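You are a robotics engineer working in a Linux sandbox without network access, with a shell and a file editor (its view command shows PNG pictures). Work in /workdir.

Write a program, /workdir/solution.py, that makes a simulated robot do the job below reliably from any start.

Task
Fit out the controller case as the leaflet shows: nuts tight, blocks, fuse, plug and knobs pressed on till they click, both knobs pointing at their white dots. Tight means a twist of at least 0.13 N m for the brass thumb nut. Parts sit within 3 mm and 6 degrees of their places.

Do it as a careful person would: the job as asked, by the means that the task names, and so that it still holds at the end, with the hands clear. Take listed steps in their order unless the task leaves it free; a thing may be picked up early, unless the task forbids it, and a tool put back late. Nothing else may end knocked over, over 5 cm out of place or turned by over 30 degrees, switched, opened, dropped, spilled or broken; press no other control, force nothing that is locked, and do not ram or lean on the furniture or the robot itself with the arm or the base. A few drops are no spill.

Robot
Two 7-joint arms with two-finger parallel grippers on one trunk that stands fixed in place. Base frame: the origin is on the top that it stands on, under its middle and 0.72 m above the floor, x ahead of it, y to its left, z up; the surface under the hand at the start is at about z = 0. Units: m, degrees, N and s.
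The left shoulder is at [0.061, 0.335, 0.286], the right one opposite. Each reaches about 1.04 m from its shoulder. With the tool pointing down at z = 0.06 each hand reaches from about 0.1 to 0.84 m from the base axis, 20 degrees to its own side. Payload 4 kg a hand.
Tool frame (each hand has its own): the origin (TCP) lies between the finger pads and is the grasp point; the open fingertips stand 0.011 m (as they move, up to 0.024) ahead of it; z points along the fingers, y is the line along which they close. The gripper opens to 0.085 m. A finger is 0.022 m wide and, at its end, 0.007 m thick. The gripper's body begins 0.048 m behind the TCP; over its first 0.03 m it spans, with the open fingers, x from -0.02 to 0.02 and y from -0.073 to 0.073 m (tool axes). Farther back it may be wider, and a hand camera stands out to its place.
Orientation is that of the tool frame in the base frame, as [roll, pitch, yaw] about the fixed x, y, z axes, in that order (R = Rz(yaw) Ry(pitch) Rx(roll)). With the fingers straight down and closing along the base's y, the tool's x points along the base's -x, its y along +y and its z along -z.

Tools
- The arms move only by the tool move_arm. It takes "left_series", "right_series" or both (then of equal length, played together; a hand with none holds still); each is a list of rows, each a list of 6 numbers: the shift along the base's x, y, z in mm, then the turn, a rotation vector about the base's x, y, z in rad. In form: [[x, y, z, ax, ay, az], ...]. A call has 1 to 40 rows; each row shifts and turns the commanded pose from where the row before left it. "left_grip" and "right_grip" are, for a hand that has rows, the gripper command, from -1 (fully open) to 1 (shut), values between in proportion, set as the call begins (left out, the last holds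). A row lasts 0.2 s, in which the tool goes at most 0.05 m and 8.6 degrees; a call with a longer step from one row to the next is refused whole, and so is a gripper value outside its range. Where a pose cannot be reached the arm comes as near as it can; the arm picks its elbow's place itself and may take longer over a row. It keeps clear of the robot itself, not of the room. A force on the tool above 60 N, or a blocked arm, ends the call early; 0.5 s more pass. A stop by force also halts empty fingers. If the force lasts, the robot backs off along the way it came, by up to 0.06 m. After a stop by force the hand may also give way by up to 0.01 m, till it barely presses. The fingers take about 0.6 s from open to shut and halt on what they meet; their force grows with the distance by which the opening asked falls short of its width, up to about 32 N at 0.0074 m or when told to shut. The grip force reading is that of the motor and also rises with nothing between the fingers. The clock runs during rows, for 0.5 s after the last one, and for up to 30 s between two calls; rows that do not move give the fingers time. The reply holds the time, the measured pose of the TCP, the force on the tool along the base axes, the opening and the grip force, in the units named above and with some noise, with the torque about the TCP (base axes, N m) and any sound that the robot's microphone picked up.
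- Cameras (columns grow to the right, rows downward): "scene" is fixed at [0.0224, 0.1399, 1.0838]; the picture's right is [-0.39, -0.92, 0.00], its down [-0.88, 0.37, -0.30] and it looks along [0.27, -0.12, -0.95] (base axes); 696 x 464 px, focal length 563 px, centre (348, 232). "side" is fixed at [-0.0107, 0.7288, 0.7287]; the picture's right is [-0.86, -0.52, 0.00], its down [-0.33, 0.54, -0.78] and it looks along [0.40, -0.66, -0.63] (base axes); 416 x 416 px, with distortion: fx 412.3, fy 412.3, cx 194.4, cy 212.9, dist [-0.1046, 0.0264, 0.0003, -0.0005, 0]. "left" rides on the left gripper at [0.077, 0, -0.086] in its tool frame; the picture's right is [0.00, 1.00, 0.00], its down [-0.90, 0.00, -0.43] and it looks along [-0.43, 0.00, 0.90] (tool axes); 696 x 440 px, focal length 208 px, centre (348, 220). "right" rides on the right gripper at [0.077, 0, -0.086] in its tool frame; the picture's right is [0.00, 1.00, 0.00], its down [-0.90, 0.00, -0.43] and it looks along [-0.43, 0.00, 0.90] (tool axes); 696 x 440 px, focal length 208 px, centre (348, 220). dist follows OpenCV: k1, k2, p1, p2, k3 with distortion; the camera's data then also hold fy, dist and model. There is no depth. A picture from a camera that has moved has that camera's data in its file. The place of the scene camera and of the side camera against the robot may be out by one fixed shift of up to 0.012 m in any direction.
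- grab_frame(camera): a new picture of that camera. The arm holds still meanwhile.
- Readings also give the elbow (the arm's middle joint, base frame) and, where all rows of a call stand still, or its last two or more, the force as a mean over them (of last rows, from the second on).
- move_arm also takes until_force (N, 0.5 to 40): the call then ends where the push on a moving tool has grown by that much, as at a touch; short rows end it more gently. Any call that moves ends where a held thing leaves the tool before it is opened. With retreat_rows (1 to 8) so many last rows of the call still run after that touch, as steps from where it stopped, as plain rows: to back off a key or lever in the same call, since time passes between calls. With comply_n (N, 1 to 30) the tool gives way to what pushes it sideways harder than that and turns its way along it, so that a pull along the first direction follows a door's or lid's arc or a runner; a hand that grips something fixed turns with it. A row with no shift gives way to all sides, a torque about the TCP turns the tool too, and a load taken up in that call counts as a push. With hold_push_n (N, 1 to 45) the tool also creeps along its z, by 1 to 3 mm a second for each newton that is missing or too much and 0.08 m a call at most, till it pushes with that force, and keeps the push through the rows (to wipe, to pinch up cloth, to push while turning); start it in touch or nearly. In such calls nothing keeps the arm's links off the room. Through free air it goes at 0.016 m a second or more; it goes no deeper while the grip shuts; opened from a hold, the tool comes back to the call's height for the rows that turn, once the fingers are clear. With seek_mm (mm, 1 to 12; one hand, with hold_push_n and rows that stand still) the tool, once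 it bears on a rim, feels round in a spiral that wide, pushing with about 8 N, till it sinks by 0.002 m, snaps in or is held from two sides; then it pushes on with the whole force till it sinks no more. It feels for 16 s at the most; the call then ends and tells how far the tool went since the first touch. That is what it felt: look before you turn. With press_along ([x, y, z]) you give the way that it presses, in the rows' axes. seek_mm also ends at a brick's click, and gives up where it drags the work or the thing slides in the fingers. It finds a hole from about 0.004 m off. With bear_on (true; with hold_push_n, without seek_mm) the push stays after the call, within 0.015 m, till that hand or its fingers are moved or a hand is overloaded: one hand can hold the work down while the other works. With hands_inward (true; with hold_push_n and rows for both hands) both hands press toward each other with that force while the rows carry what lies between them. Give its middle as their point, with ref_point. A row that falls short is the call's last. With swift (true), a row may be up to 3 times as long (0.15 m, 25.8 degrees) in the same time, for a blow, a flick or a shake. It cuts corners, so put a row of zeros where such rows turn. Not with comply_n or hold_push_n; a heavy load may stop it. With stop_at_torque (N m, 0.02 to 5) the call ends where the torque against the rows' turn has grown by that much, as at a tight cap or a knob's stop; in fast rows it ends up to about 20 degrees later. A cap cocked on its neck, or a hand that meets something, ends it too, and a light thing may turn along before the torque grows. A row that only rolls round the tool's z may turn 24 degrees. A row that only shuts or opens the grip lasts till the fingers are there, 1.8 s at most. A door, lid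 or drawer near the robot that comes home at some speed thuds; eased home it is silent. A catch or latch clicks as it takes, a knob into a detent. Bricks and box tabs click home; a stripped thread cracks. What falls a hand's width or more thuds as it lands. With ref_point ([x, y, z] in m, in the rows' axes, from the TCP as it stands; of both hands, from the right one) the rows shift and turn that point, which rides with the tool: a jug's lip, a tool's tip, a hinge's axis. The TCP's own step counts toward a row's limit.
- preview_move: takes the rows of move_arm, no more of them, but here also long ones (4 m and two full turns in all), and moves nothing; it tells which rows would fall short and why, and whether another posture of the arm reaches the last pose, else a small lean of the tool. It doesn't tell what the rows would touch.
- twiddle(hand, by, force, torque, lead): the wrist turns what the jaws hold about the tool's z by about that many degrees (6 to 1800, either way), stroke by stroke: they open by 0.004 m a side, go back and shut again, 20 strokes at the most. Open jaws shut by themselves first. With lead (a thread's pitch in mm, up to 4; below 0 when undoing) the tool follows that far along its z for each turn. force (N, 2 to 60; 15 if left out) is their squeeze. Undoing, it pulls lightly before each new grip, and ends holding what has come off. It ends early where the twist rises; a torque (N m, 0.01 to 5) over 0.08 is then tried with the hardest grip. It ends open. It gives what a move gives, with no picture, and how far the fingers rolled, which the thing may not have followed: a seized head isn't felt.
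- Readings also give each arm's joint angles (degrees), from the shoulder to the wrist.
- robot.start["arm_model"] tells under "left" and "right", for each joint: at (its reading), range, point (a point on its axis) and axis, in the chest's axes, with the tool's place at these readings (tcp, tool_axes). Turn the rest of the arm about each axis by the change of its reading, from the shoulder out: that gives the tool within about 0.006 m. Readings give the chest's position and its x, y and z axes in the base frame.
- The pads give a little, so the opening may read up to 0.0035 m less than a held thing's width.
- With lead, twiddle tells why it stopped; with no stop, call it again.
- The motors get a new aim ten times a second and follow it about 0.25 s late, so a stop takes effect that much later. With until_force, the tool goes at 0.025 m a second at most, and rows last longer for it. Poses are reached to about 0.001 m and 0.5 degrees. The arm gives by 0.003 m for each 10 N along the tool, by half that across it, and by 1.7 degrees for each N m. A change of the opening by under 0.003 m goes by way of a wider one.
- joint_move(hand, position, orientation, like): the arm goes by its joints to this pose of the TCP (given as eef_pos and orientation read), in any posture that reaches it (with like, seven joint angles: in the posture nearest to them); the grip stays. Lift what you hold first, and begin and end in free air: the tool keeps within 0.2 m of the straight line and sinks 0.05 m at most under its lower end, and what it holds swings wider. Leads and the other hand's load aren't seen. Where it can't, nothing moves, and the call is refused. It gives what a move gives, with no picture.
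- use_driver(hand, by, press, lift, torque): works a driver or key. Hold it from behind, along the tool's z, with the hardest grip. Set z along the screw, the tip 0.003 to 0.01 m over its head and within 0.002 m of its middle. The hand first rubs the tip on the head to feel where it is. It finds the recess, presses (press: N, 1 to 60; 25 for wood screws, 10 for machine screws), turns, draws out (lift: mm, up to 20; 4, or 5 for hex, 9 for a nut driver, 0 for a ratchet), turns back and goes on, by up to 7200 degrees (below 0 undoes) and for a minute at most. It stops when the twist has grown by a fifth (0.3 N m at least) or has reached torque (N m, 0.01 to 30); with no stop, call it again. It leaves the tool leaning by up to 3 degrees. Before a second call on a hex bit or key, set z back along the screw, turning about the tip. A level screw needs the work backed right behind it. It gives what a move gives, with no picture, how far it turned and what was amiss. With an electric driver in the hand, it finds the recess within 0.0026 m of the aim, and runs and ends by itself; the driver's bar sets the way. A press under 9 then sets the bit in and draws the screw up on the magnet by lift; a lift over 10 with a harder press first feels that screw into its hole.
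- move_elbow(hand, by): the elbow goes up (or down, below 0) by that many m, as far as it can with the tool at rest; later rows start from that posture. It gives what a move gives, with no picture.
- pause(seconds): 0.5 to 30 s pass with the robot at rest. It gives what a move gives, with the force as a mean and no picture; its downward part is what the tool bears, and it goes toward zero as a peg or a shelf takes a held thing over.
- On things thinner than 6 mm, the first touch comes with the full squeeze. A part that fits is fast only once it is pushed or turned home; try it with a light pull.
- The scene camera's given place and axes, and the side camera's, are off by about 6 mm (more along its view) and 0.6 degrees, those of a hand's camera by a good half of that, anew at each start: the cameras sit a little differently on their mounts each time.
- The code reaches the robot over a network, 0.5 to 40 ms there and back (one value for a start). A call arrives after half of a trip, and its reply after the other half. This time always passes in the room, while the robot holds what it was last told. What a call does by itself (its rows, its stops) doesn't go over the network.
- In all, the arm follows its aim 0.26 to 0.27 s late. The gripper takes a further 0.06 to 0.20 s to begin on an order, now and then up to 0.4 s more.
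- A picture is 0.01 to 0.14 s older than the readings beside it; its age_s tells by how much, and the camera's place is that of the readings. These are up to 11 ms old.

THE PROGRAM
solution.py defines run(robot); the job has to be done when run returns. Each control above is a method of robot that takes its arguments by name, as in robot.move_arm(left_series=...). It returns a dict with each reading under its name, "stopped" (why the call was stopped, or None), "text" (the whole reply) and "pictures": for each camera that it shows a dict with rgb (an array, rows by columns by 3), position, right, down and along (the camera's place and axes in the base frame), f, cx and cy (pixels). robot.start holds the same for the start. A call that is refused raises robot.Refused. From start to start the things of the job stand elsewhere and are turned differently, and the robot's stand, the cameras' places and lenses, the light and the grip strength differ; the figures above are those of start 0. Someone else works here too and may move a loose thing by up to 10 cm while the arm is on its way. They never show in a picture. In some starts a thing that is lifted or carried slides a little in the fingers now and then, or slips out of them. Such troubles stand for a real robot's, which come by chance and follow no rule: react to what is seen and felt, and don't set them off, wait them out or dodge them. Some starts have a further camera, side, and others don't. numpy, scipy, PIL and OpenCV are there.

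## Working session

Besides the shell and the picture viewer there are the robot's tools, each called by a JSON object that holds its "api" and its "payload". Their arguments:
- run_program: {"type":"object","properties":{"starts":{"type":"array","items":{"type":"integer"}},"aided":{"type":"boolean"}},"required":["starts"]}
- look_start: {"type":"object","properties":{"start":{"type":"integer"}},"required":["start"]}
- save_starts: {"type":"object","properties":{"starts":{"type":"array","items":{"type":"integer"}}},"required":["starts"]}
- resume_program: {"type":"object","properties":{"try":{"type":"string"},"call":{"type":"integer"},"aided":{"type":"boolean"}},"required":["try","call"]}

Start 0 reads:
time_s: 0.0
left_eef_pos: [0.4532, 0.4331, 0.347]
left_orientation: [180.0, 0.0, 180.0]
left_ft_force: [0.1, 0.3, 0.5]
left_torque: [-0.03, 0.0, 0.02]
left_finger_gap: 0.0852
left_grip_force: 0.0
left_joint angles: [8.7, 13.6, 30.9, 85.0, -7.0, 83.3, -157.7]
left_elbow: [0.1612, 0.3233, 0.694]
right_eef_pos: [0.3761, 0.0025, 0.3666]
right_orientation: [180.0, 0.0, 180.0]
right_ft_force: [-0.1, 0.6, 0.2]
right_torque: [-0.03, 0.01, 0.0]
right_finger_gap: 0.0851
right_grip_force: 0.1
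right_joint angles: [46.9, 20.1, 0.9, 70.8, -0.3, 89.1, 134.0]
right_elbow: [0.1607, -0.2281, 0.6805]
chest position: [-0.0001, 0.0001, 0.286]
chest axes: [[1.0, 0.0, 0.0], [0.0, 1.0, 0.0], [0.0, 0.0, 1.0]]
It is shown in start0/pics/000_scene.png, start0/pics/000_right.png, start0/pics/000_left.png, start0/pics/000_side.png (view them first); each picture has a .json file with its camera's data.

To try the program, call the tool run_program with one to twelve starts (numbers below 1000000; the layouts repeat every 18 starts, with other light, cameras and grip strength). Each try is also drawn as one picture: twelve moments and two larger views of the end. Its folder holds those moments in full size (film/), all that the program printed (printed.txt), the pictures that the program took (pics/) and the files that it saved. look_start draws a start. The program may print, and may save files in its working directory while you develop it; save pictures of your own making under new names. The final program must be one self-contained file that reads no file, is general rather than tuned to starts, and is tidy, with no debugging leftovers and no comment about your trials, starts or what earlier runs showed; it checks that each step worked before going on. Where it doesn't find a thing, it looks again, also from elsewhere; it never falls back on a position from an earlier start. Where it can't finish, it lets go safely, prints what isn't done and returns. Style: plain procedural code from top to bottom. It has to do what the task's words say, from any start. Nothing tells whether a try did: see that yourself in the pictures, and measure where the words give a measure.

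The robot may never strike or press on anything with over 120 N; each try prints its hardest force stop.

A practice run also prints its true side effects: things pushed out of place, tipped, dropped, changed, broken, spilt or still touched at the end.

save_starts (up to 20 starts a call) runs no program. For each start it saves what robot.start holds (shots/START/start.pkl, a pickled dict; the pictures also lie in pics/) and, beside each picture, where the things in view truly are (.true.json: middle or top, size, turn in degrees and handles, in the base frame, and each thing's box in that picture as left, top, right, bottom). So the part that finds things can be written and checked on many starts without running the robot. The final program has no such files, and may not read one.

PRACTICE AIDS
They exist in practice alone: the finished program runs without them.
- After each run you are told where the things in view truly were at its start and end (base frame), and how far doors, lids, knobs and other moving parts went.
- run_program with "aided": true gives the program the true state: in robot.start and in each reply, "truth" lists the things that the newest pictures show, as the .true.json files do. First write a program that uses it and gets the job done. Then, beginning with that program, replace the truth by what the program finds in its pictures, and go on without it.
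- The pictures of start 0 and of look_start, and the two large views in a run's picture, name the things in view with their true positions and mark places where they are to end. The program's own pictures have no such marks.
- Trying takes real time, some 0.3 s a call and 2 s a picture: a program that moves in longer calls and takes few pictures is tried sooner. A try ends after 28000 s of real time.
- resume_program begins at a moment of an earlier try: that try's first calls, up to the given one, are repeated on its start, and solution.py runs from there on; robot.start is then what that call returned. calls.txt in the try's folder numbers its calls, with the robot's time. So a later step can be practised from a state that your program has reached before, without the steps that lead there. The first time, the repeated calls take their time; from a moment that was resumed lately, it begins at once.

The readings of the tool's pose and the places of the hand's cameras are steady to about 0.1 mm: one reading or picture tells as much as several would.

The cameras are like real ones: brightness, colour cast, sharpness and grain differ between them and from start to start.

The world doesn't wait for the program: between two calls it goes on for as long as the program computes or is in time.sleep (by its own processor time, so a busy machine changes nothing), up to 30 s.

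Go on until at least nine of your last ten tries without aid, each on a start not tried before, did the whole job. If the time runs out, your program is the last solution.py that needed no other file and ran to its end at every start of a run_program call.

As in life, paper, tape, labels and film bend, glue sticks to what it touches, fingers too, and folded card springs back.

```bash
cd /workdir; ls -laR . | head -60; nproc; free -g; python3 -V; python3 -c "import cv2, scipy, numpy; print(cv2.__version__, scipy.__version__, numpy.__version__)"
```

```text
.:
total 16
drwxr-xr-x  4 agent agent 4096 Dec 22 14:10 .
drwxr-xr-x 22 root  root  4096 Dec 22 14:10 ..
drwxr-xr-x  2 agent agent 4096 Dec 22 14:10 pics
drwxr-xr-x  3 agent agent 4096 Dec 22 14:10 start0

./pics:
total 8
drwxr-xr-x 2 agent agent 4096 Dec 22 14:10 .
drwxr-xr-x 4 agent agent 4096 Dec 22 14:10 ..

./start0:
total 12
drwxr-xr-x 3 agent agent 4096 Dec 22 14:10 .
drwxr-xr-x 4 agent agent 4096 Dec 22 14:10 ..
drwxr-xr-x 2 agent agent 4096 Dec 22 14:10 pics

./start0/pics:
total 1572
drwxr-xr-x 2 agent agent   4096 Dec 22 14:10 .
drwxr-xr-x 3 agent agent   4096 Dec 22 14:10 ..
-rw-r--r-- 1 agent agent    194 Jan  1  1970 000_left.json
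-rw-r--r-- 1 agent agent 419673 Jan  1  1970 000_left.png
-rw-r--r-- 1 agent agent    194 Jan  1  1970 000_right.json
-rw-r--r-- 1 agent agent 407207 Jan  1  1970 000_right.png
-rw-r--r-- 1 agent agent    198 Jan  1  1970 000_scene.json
-rw-r--r-- 1 agent agent 478363 Jan  1  1970 000_scene.png
-rw-r--r-- 1 agent agent    279 Jan  1  1970 000_side.json
-rw-r--r-- 1 agent agent 270396 Jan  1  1970 000_side.png
2
               total        used        free      shared  buff/cache   available
Mem:               3           0           3           0           0           3
Swap:              0           0           0
Python 3.13.15
4.12.0 1.16.1 2.3.5
```

View /workdir/start0/pics/000_scene.png

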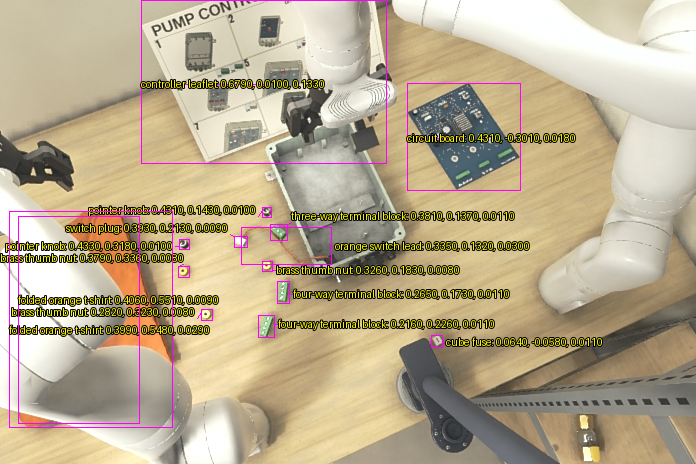

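View /workdir/start0/pics/000_right.png

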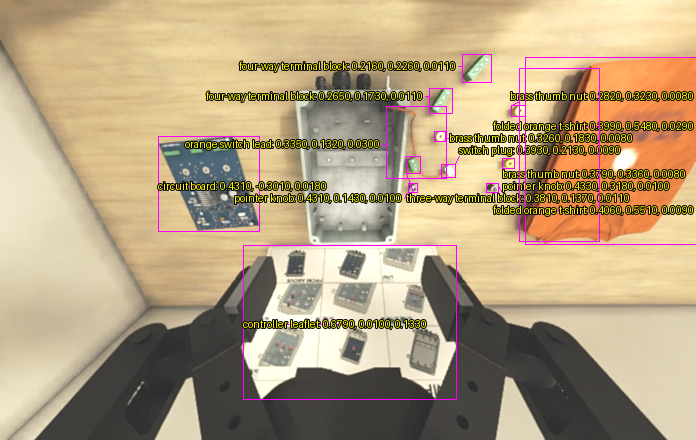

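View /workdir/start0/pics/000_left.png

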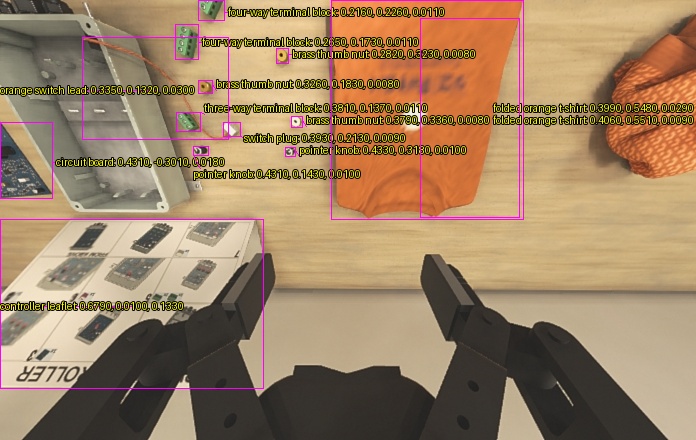

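View /workdir/start0/pics/000_side.png

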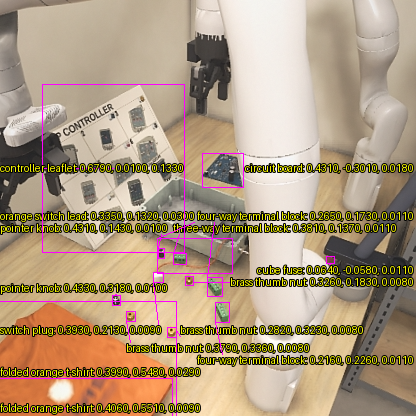

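{"api": "save_starts", "payload": {"starts": [0,1,2,3,4,5,6,7,8,9,10,11,12,13,14,15,16,17]}}

```text
shots/0: start.pkl, pics/000_scene.true.json, pics/000_right.true.json, pics/000_left.true.json, pics/000_side.true.json
shots/1: start.pkl, pics/000_scene.true.json, pics/000_right.true.json, pics/000_left.true.json, pics/000_side.true.json
shots/2: start.pkl, pics/000_scene.true.json, pics/000_right.true.json, pics/000_left.true.json, pics/000_side.true.json
shots/3: start.pkl, pics/000_scene.true.json, pics/000_right.true.json, pics/000_left.true.json, pics/000_side.true.json
shots/4: start.pkl, pics/000_scene.true.json, pics/000_right.true.json, pics/000_left.true.json, pics/000_side.true.json
shots/5: start.pkl, pics/000_scene.true.json, pics/000_right.true.json, pics/000_left.true.json, pics/000_side.true.json
shots/6: start.pkl, pics/000_scene.true.json, pics/000_right.true.json, pics/000_left.true.json, pics/000_side.true.json
shots/7: start.pkl, pics/000_scene.true.json, pics/000_right.true.json, pics/000_left.true.json, pics/000_side.true.json
shots/8: start.pkl, pics/000_scene.true.json, pics/000_right.true.json, pics/000_left.true.json, pics/000_side.true.json
shots/9: start.pkl, pics/000_scene.true.json, pics/000_right.true.json, pics/000_left.true.json, pics/000_side.true.json
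shots/10: start.pkl, pics/000_scene.true.json, pics/000_right.true.json, pics/000_left.true.json, pics/000_side.true.json
shots/11: start.pkl, pics/000_scene.true.json, pics/000_right.true.json, pics/000_left.true.json, pics/000_side.true.json
shots/12: start.pkl, pics/000_scene.true.json, pics/000_right.true.json, pics/000_left.true.json, pics/000_side.true.json
shots/13: start.pkl, pics/000_scene.true.json, pics/000_right.true.json, pics/000_left.true.json, pics/000_side.true.json
shots/14: start.pkl, pics/000_scene.true.json, pics/000_right.true.json, pics/000_left.true.json, pics/000_side.true.json
shots/15: start.pkl, pics/000_scene.true.json, pics/000_right.true.json, pics/000_left.true.json, pics/000_side.true.json
shots/16: start.pkl, pics/000_scene.true.json, pics/000_right.true.json, pics/000_left.true.json, pics/000_side.true.json
shots/17: start.pkl, pics/000_scene.true.json, pics/000_right.true.json, pics/000_left.true.json, pics/000_side.true.json
```

```bash
cd /workdir; cat start0/pics/*.json
```

```text
{"position": [0.3771, 0.4334, 0.4335], "right": [0.0007, 1.0, 0.002], "down": [0.9026, -0.0015, 0.4305], "along": [0.4305, 0.0015, -0.9026], "f": 207.6, "cx": 348.0, "cy": 220.0, "age_s": 0.037}{"position": [0.2993, 0.0032, 0.453], "right": [0.0008, 1.0, 0.0022], "down": [0.9026, -0.0017, 0.4304], "along": [0.4304, 0.0017, -0.9026], "f": 207.6, "cx": 348.0, "cy": 220.0, "age_s": 0.034}{"position": [0.0224, 0.1399, 1.0838], "right": [-0.3901, -0.9208, 0.0], "down": [-0.8791, 0.3724, -0.2974], "along": [0.2738, -0.116, -0.9548], "f": 563.2, "cx": 348.0, "cy": 232.0, "age_s": 0.119}{"position": [-0.0107, 0.7288, 0.7287], "right": [-0.8552, -0.5183, 0.0], "down": [-0.3273, 0.5401, -0.7753], "along": [0.4018, -0.6631, -0.6316], "f": 412.3, "cx": 194.4, "cy":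 212.9, "fy": 412.3, "dist": [-0.1046, 0.0264, 0.0003, -0.0005, 0], "model": "radial", "age_s": 0.105}
```

```bash
cd /workdir; ls -R shots/0; cat shots/0/pics/000_scene.true.json; echo; python3 -c "
import pickle
d=pickle.load(open('shots/0/start.pkl','rb'))
for k,v in d.items():
    if k=='pictures':
        for c,p in v.items():
            print(c,{a:(b if a!='rgb' else b.shape) for a,b in p.items()})
    else: print(k, repr(v))
"
```

```text
shots/0:
pics
start.pkl

shots/0/pics:
000_left.json
000_left.png
000_left.true.json
000_right.json
000_right.png
000_right.true.json
000_scene.json
000_scene.png
000_scene.true.json
000_side.json
000_side.png
000_side.true.json
{"time_s": 0.0, "things": [{"name": "circuit board", "centre": [0.431, -0.301, 0.018], "size": [0.155, 0.203, 0.036], "yaw": -85.0, "tilt": 0, "foot_top_z": [0.0, 0.036], "box": [407, 83, 520, 190]}, {"name": "brass thumb nut", "centre": [0.282, 0.323, 0.008], "size": [0.018, 0.018, 0.015], "yaw": -88.0, "tilt": 0, "foot_top_z": [0.0, 0.015], "box": [201, 309, 212, 320]}, {"name": "brass thumb nut", "centre": [0.379, 0.336, 0.008], "size": [0.018, 0.018, 0.015], "yaw": 110.0, "tilt": 0, "foot_top_z": [0.0, 0.015], "box": [178, 266, 189, 277]}, {"name": "brass thumb nut", "centre": [0.326, 0.183, 0.008], "size": [0.018, 0.018, 0.015], "yaw": 108.0, "tilt": 0, "foot_top_z": [0.0, 0.015], "box": [262, 261, 272, 271]}, {"name": "four-way terminal block", "centre": [0.216, 0.226, 0.011], "size": [0.038, 0.015, 0.021], "yaw": -41.0, "tilt": 0, "foot_top_z": [0.0, 0.021], "box": [258, 315, 274, 337]}, {"name": "three-way terminal block", "centre": [0.381, 0.137, 0.011], "size": [0.029, 0.015, 0.021], "yaw": -152.0, "tilt": 0, "foot_top_z": [0.0, 0.021], "box": [270, 224, 287, 240]}, {"name": "four-way terminal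 block", "centre": [0.265, 0.173, 0.011], "size": [0.038, 0.015, 0.021], "yaw": -29.0, "tilt": 0, "foot_top_z": [0.0, 0.021], "box": [277, 281, 289, 303]}, {"name": "pointer knob", "centre": [0.431, 0.143, 0.01], "size": [0.015, 0.015, 0.019], "yaw": -65.0, "tilt": 0, "foot_top_z": [0.0, 0.019], "box": [262, 207, 271, 217]}, {"name": "pointer knob", "centre": [0.433, 0.318, 0.01], "size": [0.015, 0.015, 0.019], "yaw": -153.0, "tilt": 0, "foot_top_z": [0.0, 0.019], "box": [179, 239, 189, 249]}, {"name": "cube fuse", "centre": [0.064, -0.058, 0.011], "size": [0.016, 0.013, 0.022], "yaw": 6.0, "tilt": 0, "foot_top_z": [0.0, 0.022], "box": [431, 335, 442, 347]}, {"name": "switch plug", "centre": [0.393, 0.213, 0.009], "size": [0.021, 0.013, 0.018], "yaw": 40.0, "tilt": 0, "foot_top_z": [0.0, 0.018], "box": [234, 236, 247, 247]}, {"name": "folded orange t-shirt", "centre": [0.399, 0.548, 0.029], "size": [0.286, 0.372, 0.02], "yaw": -89.0, "tilt": 0, "foot_top_z": [0.016, 0.041], "box": [9, 211, 172, 427]}, {"name": "folded orange t-shirt", "centre": [0.406, 0.551, 0.009], "size": [0.286, 0.372, 0.02], "yaw": -91.0, "tilt": 0, "foot_top_z": [-0.004, 0.022], "box": [18, 216, 139, 423]}, {"name": "orange switch lead", "centre": [0.335, 0.132, 0.03], "corners": [[0.277, 0.068, 0.057], [0.277, 0.068, 0.057], [0.41, 0.177, 0.005], [0.397, 0.208, 0.013]], "top_z": 0.084, "box": [241, 227, 331, 264]}, {"name": "controller leaflet", "centre": [0.679, 0.01, 0.133], "size": [0.42, 0.193, 0.265], "yaw": -90.0, "tilt": 0, "foot_top_z": [0.0, 0.265], "box": [141, 0, 386, 163]}]}
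stopped None
text 'time_s: 0.0\nleft_eef_pos: [0.4532, 0.4331, 0.347]\nleft_orientation: [180.0, 0.0, 180.0]\nleft_ft_force: [0.1, 0.3, 0.5]\nleft_torque: [-0.03, 0.0, 0.02]\nleft_finger_gap: 0.0852\nleft_grip_force: 0.0\nleft_joint angles: [8.7, 13.6, 30.9, 85.0, -7.0, 83.3, -157.7]\nleft_elbow: [0.1612, 0.3233, 0.694]\nright_eef_pos: [0.3761, 0.0025, 0.3666]\nright_orientation: [180.0, 0.0, 180.0]\nright_ft_force: [-0.1, 0.6, 0.2]\nright_torque: [-0.03, 0.01, 0.0]\nright_finger_gap: 0.0851\nright_grip_force: 0.1\nright_joint angles: [46.9, 20.1, 0.9, 70.8, -0.3, 89.1, 134.0]\nright_elbow: [0.1607, -0.2281, 0.6805]\nchest position: [-0.0001, 0.0001, 0.286]\nchest axes: [[1.0, 0.0, 0.0], [0.0, 1.0, 0.0], [0.0, 0.0, 1.0]]'
time_s 0.0
left_eef_pos [0.4532, 0.4331, 0.347]
left_orientation [180.0, 0.0, 180.0]
left_ft_force [0.1, 0.3, 0.5]
left_torque [-0.03, 0.0, 0.02]
left_finger_gap 0.0852
left_grip_force 0.0
left_joint angles [8.7, 13.6, 30.9, 85.0, -7.0, 83.3, -157.7]
left_elbow [0.1612, 0.3233, 0.694]
right_eef_pos [0.3761, 0.0025, 0.3666]
right_orientation [180.0, 0.0, 180.0]
right_ft_force [-0.1, 0.6, 0.2]
right_torque [-0.03, 0.01, 0.0]
right_finger_gap 0.0851
right_grip_force 0.1
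right_joint angles [46.9, 20.1, 0.9, 70.8, -0.3, 89.1, 134.0]
right_elbow [0.1607, -0.2281, 0.6805]
chest position [-0.0001, 0.0001, 0.286]
chest axes [[1.0, 0.0, 0.0], [0.0, 1.0, 0.0], [0.0, 0.0, 1.0]]
scene {'position': array([0.0224, 0.1399, 1.0838]), 'right': array([-0.3901, -0.9208,  0.    ]), 'down': array([-0.8791,  0.3724, -0.2974]), 'along': array([ 0.2738, -0.116 , -0.9548]), 'f': 563.2, 'cx': 348.0, 'cy': 232.0, 'age_s': 0.119, 'rgb': (464, 696, 3)}
right {'position': array([0.2993, 0.0032, 0.453 ]), 'right': array([8.0e-04, 1.0e+00, 2.2e-03]), 'down': array([ 0.9026, -0.0017,  0.4304]), 'along': array([ 0.4304,  0.0017, -0.9026]), 'f': 207.6, 'cx': 348.0, 'cy': 220.0, 'age_s': 0.034, 'rgb': (440, 696, 3)}
left {'position': array([0.3771, 0.4334, 0.4335]), 'right': array([7.e-04, 1.e+00, 2.e-03]), 'down': array([ 0.9026, -0.0015,  0.4305]), 'along': array([ 0.4305,  0.0015, -0.9026]), 'f': 207.6, 'cx': 348.0, 'cy': 220.0, 'age_s': 0.037, 'rgb': (440, 696, 3)}
side {'position': array([-0.0107,  0.7288,  0.7287]), 'right': array([-0.8552, -0.5183,  0.    ]), 'down': array([-0.3273,  0.5401, -0.7753]), 'along': array([ 0.4018, -0.6631, -0.6316]), 'f': 412.3, 'cx': 194.4, 'cy': 212.9, 'fy': 412.3, 'dist': array([-0.1046,  0.0264,  0.0003, -0.0005,  0.    ]), 'model': 'radial', 'age_s': 0.105, 'rgb': (416, 416, 3)}
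arm_model {'left': {'at': [8.67, 13.61, 30.9, 84.97, -7.0, 83.33, -157.68], 'range': [[-175.0, 175.0], [-126.0, 126.0], [-175.0, 175.0], [2.0, 145.0], [-175.0, 175.0], [-117.0, 117.0], [-175.0, 175.0]], 'point': [[0.06, 0.33, -0.1283], [0.0608, 0.3353, 0.0], [0.1107, 0.3341, 0.2045], [0.162, 0.3208, 0.4082], [0.3558, 0.3935, 0.3832], [0.4532, 0.4333, 0.3709], [0.4533, 0.4332, 0.2035]], 'axis': [[0.0, 0.0, -1.0], [0.1508, 0.9886, 0.0], [0.2327, -0.0355, 0.9719], [-0.3639, 0.9235, 0.1209], [0.9188, 0.3773, -0.1161], [-0.3798, 0.9251, -0.0002], [0.0002, -0.0001, -1.0]], 'slides': [False, False, False, False, False, False, False], 'tcp': [0.4534, 0.4331, 0.0614], 'tool_axes': [[-1.0, 0.0, -0.0002], [0.0, 1.0, -0.0001], [0.0002, -0.0001, -1.0]]}, 'right': {'at': [46.86, 20.06, 0.91, 70.84, -0.33, 89.09, 134.0], 'range': [[-175.0, 175.0], [-126.0, 126.0], [-175.0, 175.0], [2.0, 145.0], [-175.0, 175.0], [-117.0, 117.0], [-175.0, 175.0]], 'point': [[0.06, -0.33, -0.1283], [0.0639, -0.3337, 0.0], [0.1179, -0.2854, 0.1977], [0.1627, -0.2283, 0.3952], [0.3029, -0.074, 0.392], [0.3763, 0.0023, 0.3903], [0.3762, 0.0025, 0.2229]], 'axis': [[0.0, 0.0, 1.0], [-0.7297, 0.6838, 0.0], [-0.2345, -0.2502, -0.9394], [-0.7193, 0.6946, -0.0055], [-0.6946, -0.7192, 0.0156], [-0.7193, 0.6947, 0.0002], [0.0, -0.0003, 1.0]], 'slides': [False, False, False, False, False, False, False], 'tcp': [0.3762, 0.0025, 0.0808], 'tool_axes': [[-1.0, 0.0, 0.0], [0.0, 1.0, 0.0003], [0.0, 0.0003, -1.0]]}}
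```

```bash
cd /workdir; mkdir -p tmp; python3 -c "
import pickle, numpy as np, cv2
ims=[]
for s in range(18):
    d=pickle.load(open(f'shots/{s}/start.pkl','rb'))
    im=d['pictures']['scene']['rgb'][:,:,::-1].copy()
    cv2.putText(im,str(s),(10,30),0,1,(0,0,255),2)
    ims.append(im)
    print(s, list(d['pictures'].keys()), d['pictures']['scene']['position'], d['pictures']['scene']['f'], d['pictures']['scene']['rgb'].shape,d['pictures']['right']['f'], d['pictures']['right']['rgb'].shape, d['left_eef_pos'], d['right_eef_pos'], d['chest position'])
for k in range(3):
    g=np.vstack([np.hstack(ims[k*6+i*2:k*6+i*2+2]) for i in range(3)])
    cv2.imwrite(f'tmp/scenes{k}.png',g)
"
```

```text
0 ['scene', 'right', 'left', 'side'] [0.0224 0.1399 1.0838] 563.2 (464, 696, 3) 207.6 (440, 696, 3) [0.4532, 0.4331, 0.347] [0.3761, 0.0025, 0.3666] [-0.0001, 0.0001, 0.286]
1 ['scene', 'right', 'left', 'side'] [ 0.0188 -0.1106  0.8008] 637.4 (464, 696, 3) 207.6 (440, 696, 3) [0.542, -0.0399, 0.3082] [0.4135, -0.5177, 0.3561] [0.0002, -0.0, 0.2858]
2 ['scene', 'right', 'left', 'side'] [0.0777 0.1154 1.0306] 637.4 (464, 696, 3) 207.6 (440, 696, 3) [0.4596, 0.4267, 0.3774] [0.3758, 0.0179, 0.2749] [-0.0001, 0.0001, 0.2857]
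3 ['scene', 'right', 'left', 'side'] [0.6435 0.0075 1.0577] 637.4 (464, 696, 3) 207.6 (440, 696, 3) [0.4858, 0.4571, 0.3315] [0.3741, -0.0398, 0.3136] [0.0, 0.0002, 0.2859]
4 ['scene', 'right', 'left', 'side'] [0.1008 0.0464 1.0574] 637.4 (464, 696, 3) 207.6 (440, 696, 3) [0.4468, 0.4398, 0.2767] [0.3757, -0.0206, 0.2904] [0.0, -0.0, 0.2858]
5 ['scene', 'right', 'left', 'side'] [0.0542 0.1474 1.0273] 591.4 (464, 696, 3) 207.6 (440, 696, 3) [0.4519, 0.4347, 0.3525] [0.4557, -0.0621, 0.2746] [0.0001, 0.0001, 0.2859]
6 ['scene', 'right', 'left', 'side'] [0.0135 0.1477 0.9652] 624.7 (464, 696, 3) 207.6 (440, 696, 3) [0.4021, 0.3659, 0.3002] [0.3749, -0.0314, 0.3334] [-0.0001, 0.0, 0.2857]
7 ['scene', 'right', 'left', 'side'] [ 0.6566 -0.0569  1.0727] 637.4 (464, 696, 3) 207.6 (440, 696, 3) [0.4656, 0.42, 0.3666] [0.3754, -0.0254, 0.2918] [-0.0001, 0.0, 0.2858]
8 ['scene', 'right', 'left', 'side'] [-0.0485  0.1268  1.0474] 637.4 (464, 696, 3) 207.6 (440, 696, 3) [0.4304, 0.4331, 0.2879] [0.3755, 0.0232, 0.3131] [0.0, 0.0001, 0.2859]
9 ['scene', 'right', 'left', 'side'] [-0.2207  0.296   0.6148] 629.6 (464, 696, 3) 207.6 (440, 696, 3) [0.4535, -0.0755, 0.3238] [0.4132, -0.4861, 0.312] [0.0002, 0.0, 0.2858]
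10 ['scene', 'right', 'left', 'side'] [-0.0663 -0.0145  1.0306] 637.4 (464, 696, 3) 207.6 (440, 696, 3) [0.3591, 0.287, 0.3757] [0.3756, -0.0199, 0.2993] [0.0001, -0.0001, 0.2857]
11 ['scene', 'right', 'left', 'side'] [-0.0833  0.009   1.032 ] 637.4 (464, 696, 3) 207.6 (440, 696, 3) [0.421, 0.4537, 0.2882] [0.3749, -0.0311, 0.3457] [0.0002, -0.0002, 0.2857]
12 ['scene', 'right', 'left', 'side'] [ 0.0296 -0.1201  1.0253] 526.3 (464, 696, 3) 207.6 (440, 696, 3) [0.4808, 0.4099, 0.3464] [0.5369, -0.0839, 0.2821] [-0.0001, 0.0, 0.2859]
13 ['scene', 'right', 'left', 'side'] [0.0145 0.0391 1.0288] 637.4 (464, 696, 3) 207.6 (440, 696, 3) [0.4472, 0.3762, 0.2797] [0.4546, -0.0676, 0.2718] [0.0002, -0.0001, 0.2857]
14 ['scene', 'right', 'left', 'side'] [0.1259 0.1381 1.0849] 615.4 (464, 696, 3) 207.6 (440, 696, 3) [0.4541, 0.5063, 0.3594] [0.3741, -0.0371, 0.2944] [0.0, -0.0001, 0.2857]
15 ['scene', 'right', 'left', 'side'] [-0.15    0.4057  0.7189] 578.8 (464, 696, 3) 207.6 (440, 696, 3) [0.4591, 0.0259, 0.3756] [0.4901, -0.6066, 0.2867] [-0.0, 0.0001, 0.2858]
16 ['scene', 'right', 'left', 'side'] [ 0.6289 -0.0343  1.0074] 604.6 (464, 696, 3) 207.6 (440, 696, 3) [0.3792, 0.3896, 0.3289] [0.3766, -0.0006, 0.2931] [0.0001, 0.0001, 0.2859]
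17 ['scene', 'right', 'left', 'side'] [ 0.5063 -0.3456  1.0419] 608.0 (464, 696, 3) 207.6 (440, 696, 3) [0.4592, -0.0243, 0.3612] [0.423, -0.463, 0.274] [-0.0002, -0.0002, 0.2859]
```

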